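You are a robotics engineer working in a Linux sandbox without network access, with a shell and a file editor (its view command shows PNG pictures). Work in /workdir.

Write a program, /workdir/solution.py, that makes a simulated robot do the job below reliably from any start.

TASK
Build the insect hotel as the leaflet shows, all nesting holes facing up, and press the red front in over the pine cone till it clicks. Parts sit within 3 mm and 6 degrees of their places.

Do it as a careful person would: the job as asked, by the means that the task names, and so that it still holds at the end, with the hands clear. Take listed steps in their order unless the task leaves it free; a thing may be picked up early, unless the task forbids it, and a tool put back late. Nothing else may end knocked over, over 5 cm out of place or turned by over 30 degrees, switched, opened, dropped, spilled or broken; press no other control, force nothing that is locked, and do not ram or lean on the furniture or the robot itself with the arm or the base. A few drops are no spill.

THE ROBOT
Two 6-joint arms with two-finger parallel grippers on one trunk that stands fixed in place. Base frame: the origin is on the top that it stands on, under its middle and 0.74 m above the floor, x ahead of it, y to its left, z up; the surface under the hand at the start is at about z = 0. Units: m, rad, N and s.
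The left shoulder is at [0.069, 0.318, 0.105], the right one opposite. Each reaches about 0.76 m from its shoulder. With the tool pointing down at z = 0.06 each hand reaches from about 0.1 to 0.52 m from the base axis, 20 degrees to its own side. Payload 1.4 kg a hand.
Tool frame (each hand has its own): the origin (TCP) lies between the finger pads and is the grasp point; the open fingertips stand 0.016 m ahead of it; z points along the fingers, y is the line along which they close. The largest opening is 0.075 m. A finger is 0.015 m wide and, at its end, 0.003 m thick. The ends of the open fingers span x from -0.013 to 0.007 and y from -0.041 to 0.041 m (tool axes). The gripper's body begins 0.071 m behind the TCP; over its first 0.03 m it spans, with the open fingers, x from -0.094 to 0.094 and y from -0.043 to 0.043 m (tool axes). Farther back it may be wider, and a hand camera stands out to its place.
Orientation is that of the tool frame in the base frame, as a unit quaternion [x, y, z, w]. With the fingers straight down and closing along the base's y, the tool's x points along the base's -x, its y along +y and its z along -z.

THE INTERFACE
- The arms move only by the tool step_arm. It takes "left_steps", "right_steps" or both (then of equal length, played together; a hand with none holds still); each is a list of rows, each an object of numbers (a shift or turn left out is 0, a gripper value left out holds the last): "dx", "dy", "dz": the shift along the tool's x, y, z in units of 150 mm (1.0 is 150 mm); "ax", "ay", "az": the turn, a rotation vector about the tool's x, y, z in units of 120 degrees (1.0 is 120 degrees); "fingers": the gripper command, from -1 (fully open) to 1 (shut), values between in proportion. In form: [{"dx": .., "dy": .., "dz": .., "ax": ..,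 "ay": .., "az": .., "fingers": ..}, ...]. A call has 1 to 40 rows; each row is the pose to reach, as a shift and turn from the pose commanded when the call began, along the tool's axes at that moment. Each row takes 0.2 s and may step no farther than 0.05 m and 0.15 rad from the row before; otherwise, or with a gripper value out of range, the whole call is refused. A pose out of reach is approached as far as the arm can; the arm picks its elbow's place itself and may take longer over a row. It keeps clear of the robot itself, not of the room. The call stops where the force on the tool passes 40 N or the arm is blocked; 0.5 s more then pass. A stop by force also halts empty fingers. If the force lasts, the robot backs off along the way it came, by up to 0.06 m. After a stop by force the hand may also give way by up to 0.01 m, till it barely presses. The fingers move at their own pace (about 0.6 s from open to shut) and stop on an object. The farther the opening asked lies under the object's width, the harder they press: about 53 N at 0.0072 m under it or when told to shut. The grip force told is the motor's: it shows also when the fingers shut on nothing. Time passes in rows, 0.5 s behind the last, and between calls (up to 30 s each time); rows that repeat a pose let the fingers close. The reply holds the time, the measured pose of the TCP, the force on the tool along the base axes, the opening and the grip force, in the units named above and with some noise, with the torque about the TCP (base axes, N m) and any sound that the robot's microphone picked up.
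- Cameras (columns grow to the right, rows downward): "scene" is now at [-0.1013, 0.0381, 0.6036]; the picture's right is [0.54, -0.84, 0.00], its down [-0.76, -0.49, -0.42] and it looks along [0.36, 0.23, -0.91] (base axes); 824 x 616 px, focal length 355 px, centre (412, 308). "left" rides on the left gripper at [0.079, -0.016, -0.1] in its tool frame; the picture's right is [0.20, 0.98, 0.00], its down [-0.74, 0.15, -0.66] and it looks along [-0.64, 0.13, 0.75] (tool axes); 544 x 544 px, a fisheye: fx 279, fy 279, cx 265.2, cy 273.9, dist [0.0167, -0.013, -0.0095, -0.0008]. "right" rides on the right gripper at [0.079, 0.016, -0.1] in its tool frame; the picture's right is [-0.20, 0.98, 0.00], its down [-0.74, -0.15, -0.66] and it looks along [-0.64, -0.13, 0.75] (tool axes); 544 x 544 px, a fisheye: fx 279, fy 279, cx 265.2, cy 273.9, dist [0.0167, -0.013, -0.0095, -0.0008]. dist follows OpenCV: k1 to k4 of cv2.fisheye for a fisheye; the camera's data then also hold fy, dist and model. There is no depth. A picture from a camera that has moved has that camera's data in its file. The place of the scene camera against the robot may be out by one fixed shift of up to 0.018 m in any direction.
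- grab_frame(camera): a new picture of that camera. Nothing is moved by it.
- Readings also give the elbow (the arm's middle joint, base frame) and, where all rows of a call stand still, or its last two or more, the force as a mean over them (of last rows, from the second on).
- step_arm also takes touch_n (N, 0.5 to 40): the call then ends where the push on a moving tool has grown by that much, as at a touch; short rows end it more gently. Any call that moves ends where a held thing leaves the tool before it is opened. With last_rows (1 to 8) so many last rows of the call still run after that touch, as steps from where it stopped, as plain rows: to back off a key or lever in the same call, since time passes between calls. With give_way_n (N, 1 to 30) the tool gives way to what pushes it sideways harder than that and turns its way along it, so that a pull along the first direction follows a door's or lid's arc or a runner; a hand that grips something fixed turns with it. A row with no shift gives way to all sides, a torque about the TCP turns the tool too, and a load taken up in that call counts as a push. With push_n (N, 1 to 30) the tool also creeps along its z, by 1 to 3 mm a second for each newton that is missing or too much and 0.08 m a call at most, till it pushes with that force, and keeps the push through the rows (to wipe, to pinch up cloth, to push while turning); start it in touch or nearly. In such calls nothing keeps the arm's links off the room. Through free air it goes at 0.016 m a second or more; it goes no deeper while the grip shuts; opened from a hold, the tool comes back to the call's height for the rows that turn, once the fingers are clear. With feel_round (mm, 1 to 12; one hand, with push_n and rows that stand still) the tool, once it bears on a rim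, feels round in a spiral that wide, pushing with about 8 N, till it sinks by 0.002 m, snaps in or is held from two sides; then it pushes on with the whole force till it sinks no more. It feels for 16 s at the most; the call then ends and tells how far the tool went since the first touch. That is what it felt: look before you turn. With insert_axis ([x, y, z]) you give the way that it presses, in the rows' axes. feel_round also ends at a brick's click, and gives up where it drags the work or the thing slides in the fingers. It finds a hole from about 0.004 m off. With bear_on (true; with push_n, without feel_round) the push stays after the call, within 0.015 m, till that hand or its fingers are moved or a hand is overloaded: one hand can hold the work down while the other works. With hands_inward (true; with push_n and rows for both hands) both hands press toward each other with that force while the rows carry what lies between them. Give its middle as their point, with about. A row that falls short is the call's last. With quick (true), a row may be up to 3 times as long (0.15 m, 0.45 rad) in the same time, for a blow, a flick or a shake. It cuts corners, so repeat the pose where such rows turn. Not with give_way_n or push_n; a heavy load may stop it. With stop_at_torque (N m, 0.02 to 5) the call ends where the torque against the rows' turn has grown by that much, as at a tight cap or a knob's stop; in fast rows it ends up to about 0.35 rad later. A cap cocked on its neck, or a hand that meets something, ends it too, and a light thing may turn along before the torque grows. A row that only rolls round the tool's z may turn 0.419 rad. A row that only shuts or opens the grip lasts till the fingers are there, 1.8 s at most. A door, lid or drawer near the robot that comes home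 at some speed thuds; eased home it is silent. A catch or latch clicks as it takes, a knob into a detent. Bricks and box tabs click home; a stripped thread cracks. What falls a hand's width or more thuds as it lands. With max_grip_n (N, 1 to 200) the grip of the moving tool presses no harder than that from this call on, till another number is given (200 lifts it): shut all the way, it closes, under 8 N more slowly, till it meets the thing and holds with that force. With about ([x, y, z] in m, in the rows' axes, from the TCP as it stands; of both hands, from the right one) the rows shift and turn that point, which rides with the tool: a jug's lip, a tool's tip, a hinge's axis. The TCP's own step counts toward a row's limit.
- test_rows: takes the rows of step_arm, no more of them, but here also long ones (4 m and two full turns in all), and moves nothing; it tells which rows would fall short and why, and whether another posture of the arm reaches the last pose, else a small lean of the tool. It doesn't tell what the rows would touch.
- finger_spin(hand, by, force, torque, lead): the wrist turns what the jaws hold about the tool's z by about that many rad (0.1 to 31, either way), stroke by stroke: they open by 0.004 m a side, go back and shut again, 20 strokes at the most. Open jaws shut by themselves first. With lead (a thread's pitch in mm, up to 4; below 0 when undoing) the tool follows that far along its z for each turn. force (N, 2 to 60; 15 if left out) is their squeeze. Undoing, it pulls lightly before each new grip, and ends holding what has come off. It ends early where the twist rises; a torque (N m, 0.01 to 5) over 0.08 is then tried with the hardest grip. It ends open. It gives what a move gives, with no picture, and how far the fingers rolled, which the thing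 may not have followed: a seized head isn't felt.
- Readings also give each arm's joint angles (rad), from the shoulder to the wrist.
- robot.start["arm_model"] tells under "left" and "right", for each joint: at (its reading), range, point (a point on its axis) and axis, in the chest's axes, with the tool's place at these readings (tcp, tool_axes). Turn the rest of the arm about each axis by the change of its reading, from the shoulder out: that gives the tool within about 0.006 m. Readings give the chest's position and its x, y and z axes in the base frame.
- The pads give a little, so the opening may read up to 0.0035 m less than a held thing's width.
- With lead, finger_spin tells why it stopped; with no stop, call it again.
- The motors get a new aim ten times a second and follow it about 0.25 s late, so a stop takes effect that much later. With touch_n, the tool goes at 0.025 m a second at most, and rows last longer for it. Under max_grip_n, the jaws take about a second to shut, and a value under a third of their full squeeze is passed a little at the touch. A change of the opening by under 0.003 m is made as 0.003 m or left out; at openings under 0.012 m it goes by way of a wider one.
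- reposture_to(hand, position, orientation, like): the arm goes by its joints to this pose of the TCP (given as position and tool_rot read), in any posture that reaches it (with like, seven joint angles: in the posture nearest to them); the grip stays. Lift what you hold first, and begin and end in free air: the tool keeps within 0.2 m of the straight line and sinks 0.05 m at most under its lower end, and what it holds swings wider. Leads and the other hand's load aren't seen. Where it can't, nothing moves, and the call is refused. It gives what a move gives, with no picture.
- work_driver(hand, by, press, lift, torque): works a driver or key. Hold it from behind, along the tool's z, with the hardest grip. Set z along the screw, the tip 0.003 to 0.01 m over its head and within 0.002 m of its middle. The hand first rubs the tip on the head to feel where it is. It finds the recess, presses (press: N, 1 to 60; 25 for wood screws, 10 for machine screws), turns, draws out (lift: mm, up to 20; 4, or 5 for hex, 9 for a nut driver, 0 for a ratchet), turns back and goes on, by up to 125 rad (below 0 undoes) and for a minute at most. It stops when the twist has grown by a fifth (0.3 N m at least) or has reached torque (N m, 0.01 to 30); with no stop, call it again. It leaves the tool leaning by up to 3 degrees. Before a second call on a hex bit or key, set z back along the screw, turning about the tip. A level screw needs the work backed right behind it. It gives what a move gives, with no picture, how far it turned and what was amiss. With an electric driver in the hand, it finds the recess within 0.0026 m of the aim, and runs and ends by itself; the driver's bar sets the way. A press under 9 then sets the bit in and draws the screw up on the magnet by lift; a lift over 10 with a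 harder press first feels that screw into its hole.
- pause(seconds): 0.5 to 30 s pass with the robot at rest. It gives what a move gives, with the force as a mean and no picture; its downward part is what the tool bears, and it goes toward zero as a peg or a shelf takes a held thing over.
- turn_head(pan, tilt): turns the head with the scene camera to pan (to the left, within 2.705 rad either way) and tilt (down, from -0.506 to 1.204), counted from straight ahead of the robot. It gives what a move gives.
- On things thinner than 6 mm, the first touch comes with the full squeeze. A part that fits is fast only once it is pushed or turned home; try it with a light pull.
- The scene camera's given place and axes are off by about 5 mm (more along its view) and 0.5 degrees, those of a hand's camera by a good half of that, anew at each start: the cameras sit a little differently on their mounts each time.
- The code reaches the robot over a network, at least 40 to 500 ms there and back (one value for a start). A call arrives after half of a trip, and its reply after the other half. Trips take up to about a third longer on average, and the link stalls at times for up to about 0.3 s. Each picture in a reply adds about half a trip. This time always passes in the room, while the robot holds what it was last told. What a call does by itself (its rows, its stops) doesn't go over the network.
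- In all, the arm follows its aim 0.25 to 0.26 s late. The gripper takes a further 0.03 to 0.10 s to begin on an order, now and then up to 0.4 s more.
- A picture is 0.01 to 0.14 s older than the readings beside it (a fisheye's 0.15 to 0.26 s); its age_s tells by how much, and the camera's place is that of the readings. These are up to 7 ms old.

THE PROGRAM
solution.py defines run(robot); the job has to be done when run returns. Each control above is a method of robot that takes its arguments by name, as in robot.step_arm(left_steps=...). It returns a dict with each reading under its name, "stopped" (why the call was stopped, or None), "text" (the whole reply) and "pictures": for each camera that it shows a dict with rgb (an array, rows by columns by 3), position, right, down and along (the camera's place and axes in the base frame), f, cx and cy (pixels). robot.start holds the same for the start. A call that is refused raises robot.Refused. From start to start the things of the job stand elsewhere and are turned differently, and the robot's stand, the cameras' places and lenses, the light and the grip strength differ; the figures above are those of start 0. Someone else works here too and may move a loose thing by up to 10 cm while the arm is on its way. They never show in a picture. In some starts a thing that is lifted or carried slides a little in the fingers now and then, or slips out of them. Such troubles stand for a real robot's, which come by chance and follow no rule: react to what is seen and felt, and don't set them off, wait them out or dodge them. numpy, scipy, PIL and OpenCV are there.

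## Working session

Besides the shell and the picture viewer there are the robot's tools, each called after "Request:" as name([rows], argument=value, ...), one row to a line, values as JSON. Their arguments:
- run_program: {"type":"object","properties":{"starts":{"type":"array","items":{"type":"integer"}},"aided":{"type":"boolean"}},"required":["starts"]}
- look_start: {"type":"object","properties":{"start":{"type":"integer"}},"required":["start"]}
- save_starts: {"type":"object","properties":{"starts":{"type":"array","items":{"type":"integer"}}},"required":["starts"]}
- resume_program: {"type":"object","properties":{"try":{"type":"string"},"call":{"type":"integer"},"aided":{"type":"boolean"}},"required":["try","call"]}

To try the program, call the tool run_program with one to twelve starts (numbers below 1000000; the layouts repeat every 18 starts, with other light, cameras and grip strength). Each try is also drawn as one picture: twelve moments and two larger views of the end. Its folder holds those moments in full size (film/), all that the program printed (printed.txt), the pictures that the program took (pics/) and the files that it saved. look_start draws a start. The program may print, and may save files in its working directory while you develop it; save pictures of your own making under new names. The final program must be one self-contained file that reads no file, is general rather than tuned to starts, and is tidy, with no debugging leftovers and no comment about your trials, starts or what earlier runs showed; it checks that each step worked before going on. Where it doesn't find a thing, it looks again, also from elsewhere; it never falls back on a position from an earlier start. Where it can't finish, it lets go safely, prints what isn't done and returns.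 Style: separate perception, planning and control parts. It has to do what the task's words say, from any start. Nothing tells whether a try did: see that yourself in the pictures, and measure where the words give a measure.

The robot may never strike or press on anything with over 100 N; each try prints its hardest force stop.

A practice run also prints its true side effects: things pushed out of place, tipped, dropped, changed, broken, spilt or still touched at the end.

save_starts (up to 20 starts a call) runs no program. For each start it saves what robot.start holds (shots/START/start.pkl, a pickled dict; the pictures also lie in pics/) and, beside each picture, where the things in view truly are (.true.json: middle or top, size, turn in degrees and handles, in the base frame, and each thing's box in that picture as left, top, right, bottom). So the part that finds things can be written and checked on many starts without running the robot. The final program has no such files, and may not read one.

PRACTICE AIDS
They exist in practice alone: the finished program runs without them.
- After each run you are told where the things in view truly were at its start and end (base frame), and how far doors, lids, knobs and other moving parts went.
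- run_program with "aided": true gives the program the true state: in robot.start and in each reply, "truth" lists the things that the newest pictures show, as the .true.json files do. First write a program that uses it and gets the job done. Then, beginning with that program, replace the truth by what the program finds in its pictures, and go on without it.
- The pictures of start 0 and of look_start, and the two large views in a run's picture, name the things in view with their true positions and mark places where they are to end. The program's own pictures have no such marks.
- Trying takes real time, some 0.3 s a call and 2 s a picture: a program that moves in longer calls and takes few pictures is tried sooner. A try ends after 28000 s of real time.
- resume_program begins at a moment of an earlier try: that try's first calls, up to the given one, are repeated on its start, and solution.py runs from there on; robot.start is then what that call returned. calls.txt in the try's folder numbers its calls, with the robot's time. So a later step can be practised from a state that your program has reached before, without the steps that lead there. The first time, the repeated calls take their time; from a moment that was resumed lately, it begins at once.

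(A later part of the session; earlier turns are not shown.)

```bash
cd /workdir; cat dev/build.sh; cat dev/x10.py; grep -n "stand_cone\|look_down_on_cone\|centre_cone" src/*.py solution.py; ls runs | tail -12; cat src/f2_builder.py
```

```text
#!/bin/bash
# build.sh [final]
cd /workdir
if [ "$1" = final ]; then cat src/*.py | grep -v '# dev$' > solution.py; else cat src/*.py dev/hooks.py $1 > solution.py; fi
python -c "compile(open('solution.py').read(),'solution.py','exec')"

PICK={s:[15] for s in range(1000)}
def _note(tag,shop,arm):
    p,t=np.full(3,np.nan),None
    for cam in (arm.hand,'scene'):
        T=[t for t in shop.robot.grab_frame(camera=cam).get('truth') or [] if t['name']=='pine cone']
        if T: p,t=np.array(T[0]['centre'])-[_OFF[0]-.105,_OFF[1]+.02,0],T[0]['tilt']; break
    sc=shop.scene; log('NOTE',tag,arm.hand,'true',(apply(inverse(sc.hotel)@sc.jig,p)-[.096,0,.041])*1e3,'tilt',t,'w',arm.opening*1e3)
_lg=Builder.let_go
def _let(self,arm,*a):
    seat=arm.held.seat
    if seat: _note('in',self.shop,arm)
    _lg(self,arm,*a)
    if seat: _note('free',self.shop,arm)
Builder.let_go=_let
Lookout.misplaced_parts=lambda self:[]
if 'mock' in os.getcwd(): cone_axis=lambda *a:(0,0,1)
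src/c4_finder.py:84:def centre_cone(view, pose, others):
src/f1_workshop.py:306:    def look_down_on_cone(self, thing):
src/f1_workshop.py:317:                pose, clearness = centre_cone(view, thing.pose, self.scene.shapes(thing))
src/f2_builder.py:238:            bring_in = self.stand_cone if thing.kind is CONE else self.lead_in
src/f2_builder.py:252:        pose = self.lookout.look_down_on_cone(thing) if thing.kind is CONE else self.lookout.look_into_hotel(thing, views)
src/f2_builder.py:308:    def stand_cone(self, arm, seat, hotel, holding):
solution.py:1104:def centre_cone(view, pose, others):
solution.py:2109:    def look_down_on_cone(self, thing):
solution.py:2120:                pose, clearness = centre_cone(view, thing.pose, self.scene.shapes(thing))
solution.py:2374:            bring_in = self.stand_cone if thing.kind is CONE else self.lead_in
solution.py:2388:        pose = self.lookout.look_down_on_cone(thing) if thing.kind is CONE else self.lookout.look_into_hotel(thing, views)
solution.py:2444:    def stand_cone(self, arm, seat, hotel, holding):
036_start219
036_start221
036_start222
036_start226
037_start227
037_start228
037_start229
037_start230
037_start231
037_start232
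037_start234
037_start240


class Builder:
    """Takes the parts and puts them into the hotel."""

    def __init__(self, shop, lookout):
        self.shop, self.lookout, self.scene = shop, lookout, shop.scene
        self.goal = None

    def build(self):
        """Fills the seats in their order, trying anew after each mishap."""
        legs = collections.Counter()
        while self.scene.empty_seats():
            seat = self.scene.empty_seats()[0]
            legs[seat] += 1
            if legs[seat] > 18:
                raise Mishap(f"every try with the {seat.kind.name} went wrong")
            leg = self.plan(seat)
            try:
                if leg.station is None:
                    self.pick(leg)
                    self.insert(leg, seat)
                elif leg.width:
                    self.pick(leg)
                    self.put_down(leg.arm, leg.station @ leg.symmetry)
                else:
                    self.shove(leg)
            except Mishap as mishap:
                log("MISHAP", mishap)  # dev
                self.recover(leg.arm)
                if isinstance(mishap, Jam):
                    self.check_neighbours(seat)

    def plan(self, seat):
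        """The next leg toward filling the seat. Where there is none, it looks for the parts anew."""
        kind = seat.kind
        for _ in range(3):
            with contextlib.suppress(Mishap):
                if self.lookout.last_seen or not self.scene.loose(kind):
                    self.lookout.survey()
                leg = self.scene.loose(kind) and self.next_leg(seat)
                if leg:
                    log("LEG", leg.thing.kind.name, leg.arm.hand, leg.thing.pose, "grasp", leg.thing.pose @ leg.grasp, "to", leg.station)  # dev
                    return leg
            log("MISHAP no plan for", kind.name)  # dev
            for thing in self.scene.loose(kind):
                self.lookout.forget(thing)
        raise Mishap(f"no {kind.name} is to be found within reach")

    def next_leg(self, seat):
        strays = [thing for thing in self.scene.loose() if self.scene.is_at_the_hotel(thing)]
        for stray in strays:
            leg = stray.kind is not seat.kind and stray.troubles < 6 and self.planner(stray.kind).aside(stray, stray.position)
            if leg:
                return leg
        things = [stray for stray in strays if stray.kind is seat.kind][:1] or self.scene.loose(seat.kind)
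        leg = self.planner(seat.kind).toward(seat, things)
        unclear = [thing for thing in ([leg.thing] if leg else things) if not thing.ends_known]
        if unclear and self.lookout.find_ends(unclear[0]):
            return self.next_leg(seat)
        if unclear:
            leg = self.planner(seat.kind).aside(unclear[0], unclear[0].position)
        leg = leg or self.make_room(things)
        if not leg and np.ptp(things[0].corners[:, 2]) < 45 * MM and not seat.kind.round:
            leg = self.planner(seat.kind).shove(things[0])
        return leg

    def planner(self, kind):
        return Planner(self.scene, self.shop.arms, self.shop.obstacles, kind)

    def make_room(self, things):
        """A leg that takes away the nearest neighbour of things that the hands can't get at, or None."""
        pairs = [(np.linalg.norm(other.position - thing.position), thing, other)
                 for thing, other in itertools.product(things, self.scene.loose()) if other is not thing]
        for distance, thing, other in sorted(pairs, key=lambda pair: pair[0]):
            leg = distance < Planner.ELBOW_ROOM and self.planner(other.kind).aside(other, thing.position)
            if leg:
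                return leg
        return None

    def reachable(self, arm, tool, rises):
        """The first of the poses so much higher than this one that the arm reaches."""
        for rise in rises:
            if arm.kinematics.margin(arm.model.angles(shift(z=rise) @ tool)) > 0.01:
                return shift(z=rise) @ tool
        raise Mishap("a pose is out of reach")

    def go_to(self, arm, tool, rises, opening=None):
        self.goal = tool
        self.shop.travel(arm, arm.model.angles(self.reachable(arm, tool, rises)), opening)

    def approach(self, leg):
        """Measures the part from above and brings the fingers to it. Returns their pose there, and that above."""
        arm, thing = leg.arm, leg.thing
        thing.troubles += 1
        self.go_to(arm, hovering(scooping(thing.pose @ leg.grasp), thing.corners), (0.02, 0.01, 0), leg.opening)
        self.lookout.look_closely(arm, thing)
        tool = scooping(thing.pose @ leg.grasp)
        hover = hovering(tool, thing.corners)
        arm.glide([hover], 6 * MM)
        arm.settle(hover, PINCH[:3, 3], 1.5 * MM)
        arm.glide(shift(z=-5 * MM) @ [drawn_back(tool), tool] if leg.is_scoop else [tool], 5 * MM)
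        log("at grasp", difference(arm.tool, tool)[:3] * 1e3, true_state(thing))  # dev
        if gap(arm.tool, tool)[0] > 9 * MM:
            arm.glide([hover], 6 * MM)
            raise Mishap(f"the fingers don't get down to the {thing.kind.name}")
        return tool, hover

    def shove(self, leg):
        """Pushes the part toward its station as long as it gives way. Where it has got to must then be seen."""
        arm, thing = leg.arm, leg.thing
        start, hover = self.approach(leg)
        way = (leg.station[:3, 3] - thing.position) * [1, 1, 0]
        for share in (0.25, 0.5, 0.75, 1):
            arm.glide([shift(*share * way) @ start], 4 * MM)
            moved = (arm.tool - start)[:3, 3] * [1, 1, 0]
            log("  shoved", moved * 1e3, share * way * 1e3, arm.reply[arm.hand + "_wrist_force"])  # dev
            if np.linalg.norm(moved - share * way) > 15 * MM:
                break
        thing.pose = shift(*moved) @ thing.pose
        self.lookout.forget(thing)
        back = shift(*moved - 8 * MM * unit(way))
        arm.glide([back @ start, self.reachable(arm, back @ hover, (0.02, 0.01, 0))], 6 * MM)

    def pick(self, leg):
        arm, thing = leg.arm, leg.thing
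        tool, hover = self.approach(leg)
        arm.shut(thing.kind.squeeze * (2 if leg.is_scoop else 1))
        log("shut", arm.opening * 1e3, leg.width * 1e3, difference(arm.tool, tool) * 1e3)  # dev
        if not -5 * MM < arm.opening - leg.width < 3.5 * MM:
            has_its_key_on_top = thing.kind is BOARD and thing.pose[2, 2] > 0.9 and abs(arm.opening - leg.width - 7 * MM) < 2 * MM
            arm.open(leg.opening)
            arm.glide([hover], 6 * MM)
            if has_its_key_on_top and not self.scene.is_in_a_stand(thing.pose):
                thing.pose = thing.pose @ turn(1, np.pi)
            else:
                self.lookout.forget(thing)
            raise Mishap(f"the fingers didn't close on the {thing.kind.name}")
        arm.held, arm.grip = thing, inverse(arm.tool) @ tool @ inverse(leg.grasp)
        arm.grip[1, 3] = inverse(leg.grasp)[1, 3]
        origin, depth = thing.pose, self.depth_of_grip(arm)
        self.lift(arm)
        self.lookout.look_in_hand(arm, self.shop.hand_view(arm))
        if self.depth_of_grip(arm) < min(depth, 0) - 3.5 * MM and not leg.is_scoop and thing.troubles < 3:
            self.lower(arm, origin)
            raise Mishap(f"the {thing.kind.name} has slid nearly out of the fingers")

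    def depth_of_grip(self, arm):
        """How far within the load the fingers pinch it."""
        return -arm.held.kind.shape.distance((inverse(arm.grip) @ PINCH)[:3, 3])

    def clearance(self, arm):
        """How far the load could sink before it touches something."""
        return self.shop.obstacles(arm, arm.held).headroom(apply(arm.tool @ arm.grip, arm.held.kind.shape.points), 1) + 4 * MM

    def lift(self, arm):
        """Raises the load straight up until it is clear of its neighbours."""
        rise = max(25 * MM, 12 * MM - self.clearance(arm))
        arm.glide([self.reachable(arm, arm.tool, np.linspace(rise, 0, 8))], 6 * MM)
        self.check_hold(arm)

    def check_hold(self, arm):
        if arm.has_lost_its_load():
            thing, arm.held = arm.held, None
            thing.pose = arm.tool @ arm.grip
            self.lookout.forget(thing)
            raise Mishap(f"the {thing.kind.name} slipped out of the fingers")

    def carry(self, arm, pose):
        """Brings the load to this pose or a little below."""
        self.go_to(arm, pose @ inverse(arm.grip), (0, -0.005, -0.01))
        self.check_hold(arm)

    def put_down(self, arm, pose):
        thing = arm.held
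        self.carry(arm, shift(z=25 * MM) @ pose)
        is_seen = self.lookout.look_in_hand(arm, self.shop.hand_view(arm))
        self.lower(arm, pose)
        thing.troubles -= 1
        if not is_seen or thing.kind is CONE:
            self.lookout.forget(thing)

    def lower(self, arm, pose):
        """Lowers the load toward this pose until the ground holds it back, takes the push off and lets it go."""
        for height in MM * np.array([12, -4, -8, -12]):
            arm.glide([shift(z=height) @ pose @ inverse(arm.grip)])
            if height < 0 and (arm.tool @ arm.grip)[2, 3] > pose[2, 3] + height + 2.5 * MM:
                break
        arm.relax()
        self.check_hold(arm)
        log("put down", difference(arm.tool @ arm.grip, pose) * 1e3)  # dev
        arm.held.pose = pose
        self.let_go(arm)

    def let_go(self, arm, by=Planner.RELEASE):
        """Opens the fingers just a little, so that they keep the part from toppling, and draws them off."""
        hover, arm.held = hovering(arm.tool, arm.held.corners), None
        arm.open(arm.opening + 2 * MM + by)
        arm.glide([self.reachable(arm, hover, rises) for rises in ((0, -0.005, -0.01), (0.02, 0.01, 0, -0.005, -0.01))], 5 * MM)

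    def recover(self, arm):
        """After a mishap, notes where it happened and sets down what the hand holds."""
        with contextlib.suppress(Mishap):
            if arm.held:
                self.check_hold(arm)
            if not self.lookout.last_seen:
                arm.setbacks.append(self.goal)
        for _ in range(3):
            station = arm.held and self.planner(arm.held.kind).refuge(arm)
            try:
                if station is not None:
                    arm.held.troubles += 1
                    self.put_down(arm, station)
            except Mishap:
                log("MISHAP in recovery", sys.exc_info()[1])  # dev
                arm.setbacks.append(self.goal)
        if arm.held:
            self.set_down_on_the_spot(arm)

    def set_down_on_the_spot(self, arm):
        with contextlib.suppress(Mishap):
            arm.glide([self.reachable(arm, arm.tool, np.linspace(-max(self.clearance(arm), 0), 0, 8))])
        arm.held.pose = arm.tool @ arm.grip
        self.lookout.forget(arm.held)
        with contextlib.suppress(Mishap):
            self.let_go(arm)

    def insert(self, leg, seat):
        arm, thing = leg.arm, leg.thing
        for _ in range(3):
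            self.carry(arm, self.scene.hotel @ seat.above @ leg.symmetry)
            if not thing.kind.scaly:
                arm.shut()
            view = self.shop.hand_view(arm)
            if not self.lookout.look_in_hand(arm, view):
                raise Mishap(f"the {thing.kind.name} has shifted in the fingers")
            hotel, arm.sounds = self.lookout.look_at_hotel(view), ""
            bring_in = self.stand_cone if thing.kind is CONE else self.lead_in
            if bring_in(arm, seat, hotel, leg.symmetry @ inverse(arm.grip)):
                if thing.kind is not FRONT or self.press_home(arm):
                    break
            self.lift(arm)
        else:
            raise Jam(f"the {thing.kind.name} doesn't go in")
        thing.pose, thing.seat = self.scene.hotel @ seat.pose @ leg.symmetry, seat
        with contextlib.suppress(Mishap):
            self.let_go(arm, 2 * MM if thing.kind is CONE else Planner.RELEASE)
        self.check_seat(thing, [self.shop.hand_view(arm)])

    def check_seat(self, thing, views):
        """Looks whether the part sits in its seat. If it sits badly and can be taken again, it counts as loose."""
        pose = self.lookout.look_down_on_cone(thing) if thing.kind is CONE else self.lookout.look_into_hotel(thing, views)
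        if pose is None:
            self.lookout.forget(thing)
            raise Mishap(f"the {thing.kind.name} isn't in its place")
        if not self.scene.sits_well(thing, pose) and thing.kind is not FRONT and thing.troubles < 5:
            thing.pose = pose
            if thing.kind is not CONE and self.planner(thing.kind).toward(thing.seat, [thing]):
                thing.seat = None
                raise Mishap(f"the {thing.kind.name} sits badly")

    def check_neighbours(self, seat):
        """Looks whether a part beside this seat has shifted into the way."""
        neighbours, views = [thing for thing in self.scene.things if thing.seat and thing.kind in (TUBE, BLOCK, BUNDLE)
                             and gap(thing.seat.pose, seat.pose)[0] < 42 * MM], []
        if neighbours:
            self.lookout.look_anew(neighbours[0].position, views)
        for thing in neighbours if views else ():
            with contextlib.suppress(Mishap):
                self.check_seat(thing, views)

    def lead_in(self, arm, seat, hotel, holding):
        """Takes the load along the seat's way and down. Tells whether it went in."""
        lead, way, home = (inverse(holding) @ seat.lead)[:3, 3], hotel @ seat.way @ holding, hotel @ seat.home @ holding
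        frames = arm.model.frames(np.nan_to_num(arm.model.angles(self.scene.hotel @ seat.pose @ holding))[None])
        room = headroom(frames, arm.opening + 2 * MM + Planner.RELEASE, self.shop.obstacles(arm, arm.held))[0]
        if -room > seat.drop + 8 * MM:
            raise Mishap("the fingers have no room in the hotel")
        end = shift(z=np.clip(-room, -2 * MM, seat.drop)) @ home

        def has_reached(tool, or_under=-1.0):
            self.check_hold(arm)
            log("  reached", (apply(arm.tool, lead) - apply(hotel @ seat.pose @ holding, lead)) * 1e3, (apply(tool, lead) - apply(hotel @ seat.pose @ holding, lead)) * 1e3, difference(arm.tool, tool)[3:] * 1e3, arm.reply[arm.hand + "_wrist_force"])  # dev
            return apply(arm.tool, lead)[2] < max(max(apply(tool, lead)[2], apply(home, lead)[2]) + 4.5 * MM, or_under)

        def is_over_its_place(tolerance):
            return np.linalg.norm((apply(arm.tool, lead) - apply(hotel @ seat.pose @ holding, lead))[:2]) < tolerance

        arm.glide(way[:1], 4 * MM)
        log("  start", (apply(arm.tool, lead) - apply(way[0], lead)) * 1e3, "room", room * 1e3)  # dev
        arm.settle(way[0], lead)
        if np.linalg.norm(apply(arm.tool, lead) - apply(way[0], lead)) > 5 * MM:
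            return False
        for step in way[1:-1] if STEPWISE(seat) else []:  # dev
            arm.glide([step], 2.5 * MM)  # dev
            log("  step", (apply(arm.tool, lead) - apply(hotel @ seat.pose @ holding, lead)) * 1e3, (apply(step, lead) - apply(hotel @ seat.pose @ holding, lead)) * 1e3, difference(arm.tool, step)[3:] * 1e3)  # dev
            way = way[-2:]  # dev
        arm.glide(way[1:], 2.5 * MM)
        if not has_reached(way[-1], or_under=hotel[2, 3] + (RIM - 7) * MM):
            return False
        arm.glide([end], 4 * MM)
        falls_from = apply(home, lead)[2] + seat.drop + 8 * MM if seat.kind is TUBE else -1.0
        for _ in range(3):
            if not has_reached(end, or_under=falls_from) and is_over_its_place(9 * MM):
                self.jiggle(arm, end)
        return has_reached(end, or_under=falls_from) and is_over_its_place(5.5 * MM)

    def stand_cone(self, arm, seat, hotel, holding):
        """Stands the cone on the floor, since no wall guides it and it would hop if dropped. Tells whether it got there.

        Its ragged outline doesn't show just where the fingers have it, so it is first touched against the gable's base.
        """
        arm.glide(hotel @ np.array([*seat.way, seat.step(-15, 0, -28)]) @ holding)
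        touch = (inverse(hotel) @ arm.tool @ arm.grip)[0, 3]
        offset = shift(x=np.clip(touch - GABLE_BASE * MM - CONE_RADIUS, -6 * MM, 6 * MM))
        log("GAUGE", offset[0, 3] * 1e3, inverse(hotel) @ arm.tool @ arm.grip, arm.reply[arm.hand + "_wrist_force"])  # dev
        way = hotel @ offset @ np.array([seat.step(0, 0, height) for height in (-28, -42, -53.5)]) @ holding
        arm.glide(way[:2])
        arm.settle(way[1], PINCH[:3, 3], 0.8 * MM)
        arm.glide(way[2:], 2 * MM)
        log("  stood", difference(arm.tool, way[2]) * 1e3, apply(inverse(hotel) @ arm.tool, PINCH[:3, 3]) * 1e3, arm.reply[arm.hand + "_wrist_force"])  # dev
        self.check_hold(arm)
        return gap(arm.tool, way[2])[0] < 9 * MM

    def jiggle(self, arm, end):
        """Frees a load that has stuck on its way down: circles with a light push, then goes on."""
        height = arm.tool[2, 3] - end[2, 3]
        circle = [nudged(end, [7 * MM * np.cos(a), 7 * MM * np.sin(a), height - a * MM / 2, 0, 0, 0]) for a in range(13)]
        arm.glide(circle + [end], 4 * MM)

    def press_home(self, arm):
        """Presses the front down, harder each time, until it clicks. Tells whether it did."""
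        angles, point = arm.angles, arm.grip[:3, 3]
        for force in (15, 24, 33, 40):
            if arm.has_heard_a_click():
                break
            arm.bear_down(angles, point, [(0, 0, -force)])
            log("  press", force, difference(arm.kinematics.tool(arm.angles), arm.kinematics.tool(angles)) * 1e3, arm.reply[arm.hand + "_wrist_force"])  # dev
        arm.bear_down(arm.angles, point, [(0, 0, 0)])
        return arm.has_heard_a_click()


def run(robot):
    shop = Workshop(robot)
    try:
        views = shop.get_ready()
        lookout = Lookout(shop)
        chosen_seats(shop)  # dev
        lookout.survey(views)
        Builder(shop, lookout).build()
        for thing in lookout.misplaced_parts():
            log("MISPLACED", thing.kind.name)  # dev
            print(f"Not sure that it sits in its place: a {thing.kind.name}.")
    except (Mishap, robot.Refused) as trouble:
        log("GIVEN UP", trouble)  # dev
        seats = shop.scene.empty_seats() if shop.scene else SEATS
        print(f"Stopped: {trouble}. Not put in: {', '.join(seat.kind.name for seat in seats) or 'nothing'}.")
    shop.stand_back()
```

```bash
cd /workdir; cat src/f1_workshop.py
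```

```text
# =============================================================================
# The job
# =============================================================================

class Workshop:
    """The robot at its table: moves the arms through free air and keeps the scene up to date."""

    def __init__(self, robot):
        self.robot = robot
        self.arms = [Arm(robot, hand) for hand in HANDS]
        self.scene = self.scene_camera = None
        self.table_colours = {}

    def other(self, arm):
        return self.arms[arm is self.arms[0]]

    def obstacles(self, arm, without=None):
        """What stands in this arm's way while the other one is parked."""
        other = self.other(arm)
        frames = other.model.frames(other.rest)
        parked = [apply(frames[joint], shape.corners) for joint, shape in [*ARM_LINKS, (-1, gripper_shape(FULL_OPENING))]]
        return Obstacles(self.scene.bodies(without) + parked)

    def travel(self, arm, posture, opening=None):
        """Takes the arm to a posture through free air, after the other one has made room."""
        if posture is not arm.rest:
            self.park(self.other(arm))
        arm.confirm_aim()
        if not arm.swing(Router(arm, self.obstacles(arm, arm.held)).route(arm.angles, posture), opening):
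            raise Mishap(f"the {arm.hand} arm was stopped on its way")

    def park(self, arm):
        if np.abs(arm.angles - arm.rest).max() > 0.1:
            self.travel(arm, arm.rest)

    def stand_back(self):
        for arm in self.arms * 2 if self.scene else ():
            with contextlib.suppress(Mishap, self.robot.Refused):
                self.park(arm)

    def get_ready(self):
        """Clears the view, finds the hotel and measures both arms against it. Returns the views taken."""
        for arm in self.arms:
            arm.swing([arm.aim - [0, 0.3, 0, 0, 0, 0], arm.rest], FULL_OPENING)
            arm.confirm_aim()
        for pan in (None, 0.0, 0.6, -0.6):
            if pan is not None:
                self.robot.turn_head(pan=pan, tilt=1.05)
            hotel = find_hotel(View(self.robot.grab_frame(camera="scene")["pictures"]["scene"]))
            if hotel is not None:
                break
        else:
            raise Mishap("the hotel's frame isn't to be seen")
        self.scene = Scene(hotel)
        log("hotel", hotel)  # dev
        views = [view for arm in self.arms for view in self.calibrate(arm)]
        self.scene.robot = make_pose(np.mean([arm.model.errors[:3] for arm in self.arms], axis=0) * [1, 1, 0])
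        return views

    def calibrate(self, arm):
        middle = apply(self.scene.hotel, [0.02, 0, 0.05])
        postures, eyes = viewpoints(arm, middle, (0.19, 0.27), self.obstacles(arm))
        chosen = spread_out(postures * [2, 1, 1, 1, 1.5, 0.7], np.argmax(eyes[:, 2] - 0.1 * np.abs(postures[:, 4:]).sum(axis=1)), 8)
        views = []
        for index in chosen[:1] + sorted(chosen[1:], key=lambda index: postures[index, 5]):
            self.travel(arm, postures[index])
            views.append(self.hand_view(arm))
            self.take_bearings(arm, views[-1], HOTEL_IN_JIG if arm.model.sightings else HOTEL, self.scene.hotel)
        if len(arm.model.sightings) < 4:
            raise Mishap(f"the {arm.hand} hand's camera doesn't find the hotel")
        arm.model.mount = find_mount(views[:4], arm.opening, arm.model.mount)
        arm.model.solve()
        log("mount", arm.model.mount, arm.model.errors * 1e3)  # dev
        for view in views:
            view.pose = arm.model.camera(view.angles)
        return views

    def take_bearings(self, arm, view, shape, pose):
        """Lets the arm's calibration learn from where a shape of known pose shows in the view."""
        prior = carried(view.certainty, view.pose, pose)
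        others = self.scene.shapes()[shape is not TRAY:]
        if len(arm.model.sightings) < 8:
            fit = search(shape, pose, [view], prior, others)
        else:
            fit = Fit(shape, pose, [view], prior, 12, others)
        log("bearings", arm.hand, fit.support, fit.count, difference(pose @ inverse(fit.pose) @ arm.tool, arm.tool) * 1e3)  # dev
        if fit.support > (0.4 if shape is TRAY else 0.55) and fit.count > 60:
            arm.model.learn(view.angles, pose @ inverse(fit.pose) @ view.pose, carried(fit.information, pose, view.pose))
            view.pose = arm.model.camera(view.angles)

    def hand_view(self, arm):
        view = View(arm.picture())
        view.angles = arm.angles
        view.pose, view.certainty = arm.model.camera(view.angles), arm.model.certainty(view.angles)
        return self._prepared(view, arm.hand)

    def scene_view(self):
        """A view from the scene camera. The first one, with the arms parked, tells where that camera truly is."""
        view = self._prepared(View(self.robot.grab_frame(camera="scene")["pictures"]["scene"]), "scene")
        if self.scene_camera is None:
            fit = search(HOTEL_IN_JIG, self.scene.jig, [view], spread(12 * MM, 0.01), tries=3)
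            self.scene_camera = self.scene.jig @ inverse(fit.pose) @ view.pose
        view.pose = self.scene_camera
        return view

    def _prepared(self, view, camera):
        view.blockers = [blocker for arm in self.arms for blocker in arm_blockers(arm, camera)]
        points = apply(self.scene.jig, grid((-0.2, 0.2), (-0.55, 0.55), 0.015))
        colours = table_colours(view, points[self.scene.off_the_mat(points) > 0.025])
        colours = self.table_colours[camera] = np.vstack([colours, self.table_colours.get(camera, view.white)])[:2000]
        view.white = white_of(colours)
        keep_view(view, camera)  # dev
        return view


class Lookout:
    """Looks for the parts and keeps the scene up to date."""

    def __init__(self, shop):
        self.shop, self.scene = shop, shop.scene
        self.last_seen, self.alarms = [], []

    def look_at(self, point, merit, distances=(0.22, 0.3), sights=AHEAD):
        """A list with the view of a point from the eye that has the most merit, or an empty one."""
        options = []
        for arm in self.shop.arms:
            postures, eyes = viewpoints(arm, point, distances, self.shop.obstacles(arm), sights)
            merits = merit(eyes) - 0.05 * np.abs(postures[:, 4:]).sum(axis=1) - 0.02 * np.abs(postures - arm.angles).max(axis=1)
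            options += [(merits[index], arm, postures[index]) for index in np.argsort(-merits)[:2]]
        for _, arm, posture in sorted(options, key=lambda option: -option[0]):
            with contextlib.suppress(Mishap):
                self.shop.travel(arm, posture)
                view = self.shop.hand_view(arm)
                self.shop.take_bearings(arm, view, TRAY, self.scene.jig)
                return [view]
        return []

    def look_anew(self, point, views):
        """Adds a view of the point from a side that the other views don't have."""
        sides = [unit(view.eye - point) for view in views
                 if np.linalg.norm(view.eye - point) < 0.35 and view.shows(point[None], self.scene.shapes()[:1]).all()]

        def novelty(eyes):
            sights = unit(eyes - point)
            return sights[:, 2] + 1.5 * np.min([np.linalg.norm(sights - side, axis=1) for side in sides] or 0, axis=0)

        views += self.look_at(point, novelty)

    def survey(self, views=()):
        """Looks for the missing parts: where they were last seen, all over the table, and at what seems doubtful."""
        for arm in self.shop.arms:
            self.shop.park(arm)
        views = [*views, self.shop.scene_view()]
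        table = list(apply(self.scene.jig, [(x, y, 0.03) for y in (-0.45, -0.22, 0.22, 0.45) for x in (-0.12, 0.12)]))
        between = list(apply(self.scene.jig, [(0, 0.36, 0.03), (0.1, 0.33, 0.03), (-0.17, 0, 0.03), (0, -0.33, 0.03)]))
        doubtful = []
        for places in (self.last_seen * 3, doubtful, table, doubtful, between, doubtful):
            if places and any(map(self.scene.missing, KINDS)):
                for place in places:
                    self.look_anew(place, views)
                finder = Finder(self.scene, views)
                doubtful[:] = [place for kind in KINDS if self.scene.missing(kind) for place in finder.find(kind)[:2] * 2]
                log("survey", len(views), "missing", [kind.name for kind in KINDS if self.scene.missing(kind)])  # dev
        for kind, place in self.scene.lost_at.items():
            if self.scene.missing(kind) and HOTEL_BULK.distance(apply(inverse(self.scene.hotel), place)) < 0.07:
                for x in (-0.03, 0.03, 0.09):
                    self.look_anew(apply(self.scene.hotel, [x, 0, 0.09]), views)
                Finder(self.scene, views).find_in_the_hotel(kind)
        self.last_seen = []
        for thing in self.scene.loose():
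            if thing.kind.marks and not thing.ends_known:
                thing.turn_right_way_round(views, self.scene)
            log("  thing", thing.kind.name, thing.pose, thing.ends_known)  # dev

    def find_ends(self, thing):
        """Looks at a part from several sides until it is clear where its holes, key or tip are. Tells whether it is."""
        kind, others, views = thing.kind, self.scene.shapes(thing), []
        if kind is CONE:
            for _ in range(2 if thing.pose[2, 2] > 0.9 else 4):
                self.look_anew(thing.position, views)
            thing.pose, thing.ends_known = fit_cone(self.scene, thing.position, views, others).pose if views else thing.pose, True
            log("ends", kind.name, thing.pose, true_state(thing))  # dev
            return True
        obstacles, poses = Obstacles(self.scene.bodies(thing)), thing.pose @ kind.lookalikes

        def frontal(eyes):
            spots, normals = apply(poses, kind.marks[1].mean(axis=0)[None])[:, 0], poses[:, :3, :3] @ kind.marked_face
            sights = unit(eyes[:, None] - spots)
            lines = spots[:, None] + sights[:, :, None] * np.arange(0.01, 0.15, 0.004)[:, None]
            slants = (np.sum(sights * normals, axis=2) * (obstacles.headroom(lines, 1) > 0)).max(axis=1, initial=0)
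            clearness = slants * 0.5 / np.linalg.norm(eyes - thing.position, axis=1)
            return slants + clearness - 0.5 * sum(np.linalg.norm(eyes - view.eye, axis=1) < 0.05 for view in views)

        for lead in [1.0] * (len(poses) + 1) + [0.3]:
            views += self.look_at(thing.position, frontal, (0.18, 0.32), AHEAD + BESIDE_THE_FINGERS)
            poses = thing.turn_right_way_round(views, self.scene, lead)
            log("ends", kind.name, thing.pose, len(poses))  # dev
            if thing.ends_known:
                return True
        return False

    def forget(self, thing):
        log("forget", thing.kind.name, thing.pose)  # dev
        self.scene.things.remove(thing)
        self.scene.lost_at[thing.kind] = np.append(thing.position[:2], 0.03)
        self.last_seen.append(self.scene.lost_at[thing.kind])

    def notice_moves(self, view, seen):
        """Forgets the loose parts that this view doesn't show in their places, unless they were found there again before."""
        for thing in self.scene.loose():
            if thing is seen or sum(np.linalg.norm(thing.position - place) < 8 * MM for place in self.alarms) > 1:
                continue
            tints = tints_within(thing.kind, thing.pose, [view], self.scene.shapes(thing))
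            near = view.fisheye is None or np.linalg.norm(view.eye - thing.position) < 0.3
            if near and len(tints) > 15 and has_colour(tints, ANY_PART).mean() < 0.45:
                self.alarms.append(thing.position)
                self.forget(thing)

    def look_closely(self, arm, thing):
        """Measures a part on the table from the hand that hovers over it."""
        view, kind, others = self.shop.hand_view(arm), thing.kind, self.scene.shapes(thing)
        edged, lean = [view.for_edges_of(kind)], 0.003 if kind.scaly else 0.015
        fit = Fit(kind.shape, thing.pose, edged, spread((3 * MM, 3 * MM, lean / 15), (lean, lean, 0.04)), 6, others)
        if fit.support < 0.6:
            fit = search(kind.shape, thing.pose, edged, spread((6 * MM, 6 * MM, lean / 15), (lean, lean, 0.1)), others, 3, 1500)
        solid = has_colour(tints_within(kind, fit.pose, [view], others), ANY_PART)
        log("closely", kind.name, fit.pose, fit.support, solid.mean(), difference(fit.pose, thing.pose) * 1e3, view.n)  # dev
        if fit.support > 0.45 and len(solid) and solid.mean() > (0.25 if fit.support > 0.7 else 0.65):
            thing.pose = fit.pose
        else:
            self.forget(thing)
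        self.notice_moves(view, thing)
        self.notice_moves(self.shop.scene_view(), thing)
        if self.last_seen:
            raise Mishap("a part isn't where it was")

    def look_in_hand(self, arm, view):
        """Measures how the part sits between the fingers, unless its outline is too ragged. Tells whether all is well."""
        kind, tool = arm.held.kind, arm.tool
        if kind.scaly:
            return True
        pose = tool @ arm.grip

        def play(slide, sink, swing):
            return carried(spread((slide, 0.6 * MM, sink), (0.012, swing, 0.012), tool), tool @ PINCH, pose)

        unmoved = Fit(kind.shape, pose, [view], play(0.5 * MM, 0.3 * MM, 0.008), 6)
        fit = Fit(kind.shape, pose, [view], play(2 * MM, 0.8 * MM, 0.05), 6)
        if gap(fit.pose, pose)[1] > 0.045 and fit.support < unmoved.support + 0.06:
            fit = unmoved
        for prior, lead in ((play(5 * MM, 4 * MM, 0.2), 0.05), (play(8 * MM, 6 * MM, 0.6), 0.15)):
            if fit.support < kind.clarity:
                wider = search(kind.shape, pose, [view], prior)
                fit = wider if wider.support > fit.support + lead else fit
        log("in hand", fit.support, fit.count, difference(inverse(tool) @ fit.pose, arm.grip) * 1e3, view.n)  # dev
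        if fit.support > 0.4:
            arm.grip = inverse(tool) @ fit.pose
        arm.held.pose = tool @ arm.grip
        log("   ", true_state(arm.held))  # dev
        return fit.support > 0.4

    def look_at_hotel(self, view):
        """The hotel's pose as a hand finds it from where it is. It is loose in its jig, so the scene follows it."""
        hotel, others = self.scene.hotel, self.scene.shapes()[1:]
        doubt = np.linalg.inv(carried(view.certainty, view.pose, hotel))
        slide = np.diag([2 * MM, MM, 0, 0, 0, 0.01]) ** 2
        fit = Fit(HOTEL, hotel, [view], np.linalg.inv(doubt + slide), 6, others)
        if fit.support < 0.6:
            fit = search(HOTEL, hotel, [view], np.linalg.inv(doubt + 25 * slide), others)
        log("hotel", fit.support, fit.count, difference(fit.pose, self.scene.jig) * 1e3, view.n)  # dev
        if fit.support < 0.4:
            raise Mishap("the hotel isn't where it was")
        self.scene.move_hotel(level_pose(*fit.pose[:2, 3], 0, yaw_of(fit.pose)))
        return fit.pose

    def placed_by_the_hotel(self, views):
        """Copies of the views that show the hotel, each with the pose that follows from it. The last one is measured now."""
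        for view in views[-1:]:
            with contextlib.suppress(Mishap):
                view.in_hotel = inverse(self.look_at_hotel(view)) @ view.pose
        placed = [copy.copy(view) for view in views if view.in_hotel is not None]
        for view in placed:
            view.pose = self.scene.hotel @ view.in_hotel
        return placed

    def look_into_hotel(self, thing, views):
        """The pose of a part that was put in, or None if it isn't there. While it seems amiss, more views are added."""
        kind = thing.kind
        for more in (False, True, True):
            if more:
                self.look_anew(apply(thing.pose, [0, 0, kind.top]), views)
            placed, others = self.placed_by_the_hotel(views), self.scene.shapes(thing)
            fit = Fit(kind.shape, thing.pose, placed, spread(2 * MM, 0.03), 6, others)
            if fit.support < 0.55 and placed:
                wider = search(kind.shape, thing.pose, placed, spread(5 * MM, 0.09), others)
                fit = wider if wider.support > fit.support + 0.1 else fit
            log("SEATED", kind.name, fit.support, difference(fit.pose, thing.pose) * 1e3, true_state(thing), views[-1].n)  # dev
            holes = shows_marks(kind, fit.pose, placed, others) if kind.shape.on_hole.any() else 1
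            log("  holes", holes)  # dev
            if fit.support > 0.55 and holes >= 1 and self.scene.sits_well(thing, fit.pose):
                break
        return fit.pose @ (UPSIDE_DOWN if holes <= -1 else UPRIGHT) if fit.support > 0.35 else None

    def look_down_on_cone(self, thing):
        """The pose of the cone in its pocket, or None if it isn't there. If it shows no rings, it is taken to be lying."""
        views, scales = [], []

        def steepness(eyes):
            sights, repeats = eyes - thing.position, sum(np.linalg.norm(eyes - view.eye, axis=1) < 0.04 for view in views)
            return 8 * unit(sights)[:, 2] - 2 * np.linalg.norm(sights, axis=1) - 0.3 * repeats

        for _ in range(3):
            views += self.look_at(thing.position, steepness, (0.15, 0.24), BEFORE_THE_FINGERS)
            for view in self.placed_by_the_hotel(views[-1:]):
                pose, clearness = centre_cone(view, thing.pose, self.scene.shapes(thing))
                scales.append(looks_scaly(tints_within(CONE, pose, [view], self.scene.shapes(thing))).sum() / len(CONE.inside))
                log("CONE", clearness, scales[-1], difference(inverse(self.scene.hotel) @ pose, thing.seat.pose)[:2] * 1e3, true_state(thing), view.n)  # dev
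                if clearness > 0.13 and scales[-1] > 0.5:
                    return pose
        return None if scales and max(scales) < 0.25 else thing.pose @ CONE.rests[1]

    def misplaced_parts(self):
        """A last look at the hotel: the parts that don't sit well. The hidden ones count as they were last seen."""
        views, misplaced = [], []
        self.look_anew(apply(self.scene.hotel, [0.02, 0, 0.07]), views)
        for thing in [thing for thing in self.scene.things if thing.seat]:
            is_hidden = thing.kind in (CONE, SHORT_DIVIDER, LONG_DIVIDER) or not views
            pose = thing.pose if is_hidden else self.look_into_hotel(thing, views)
            if pose is None or not self.scene.sits_well(thing, pose):
                misplaced.append(thing)
        return misplaced
```

```bash
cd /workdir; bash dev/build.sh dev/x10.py
```

```text
(no output)
```

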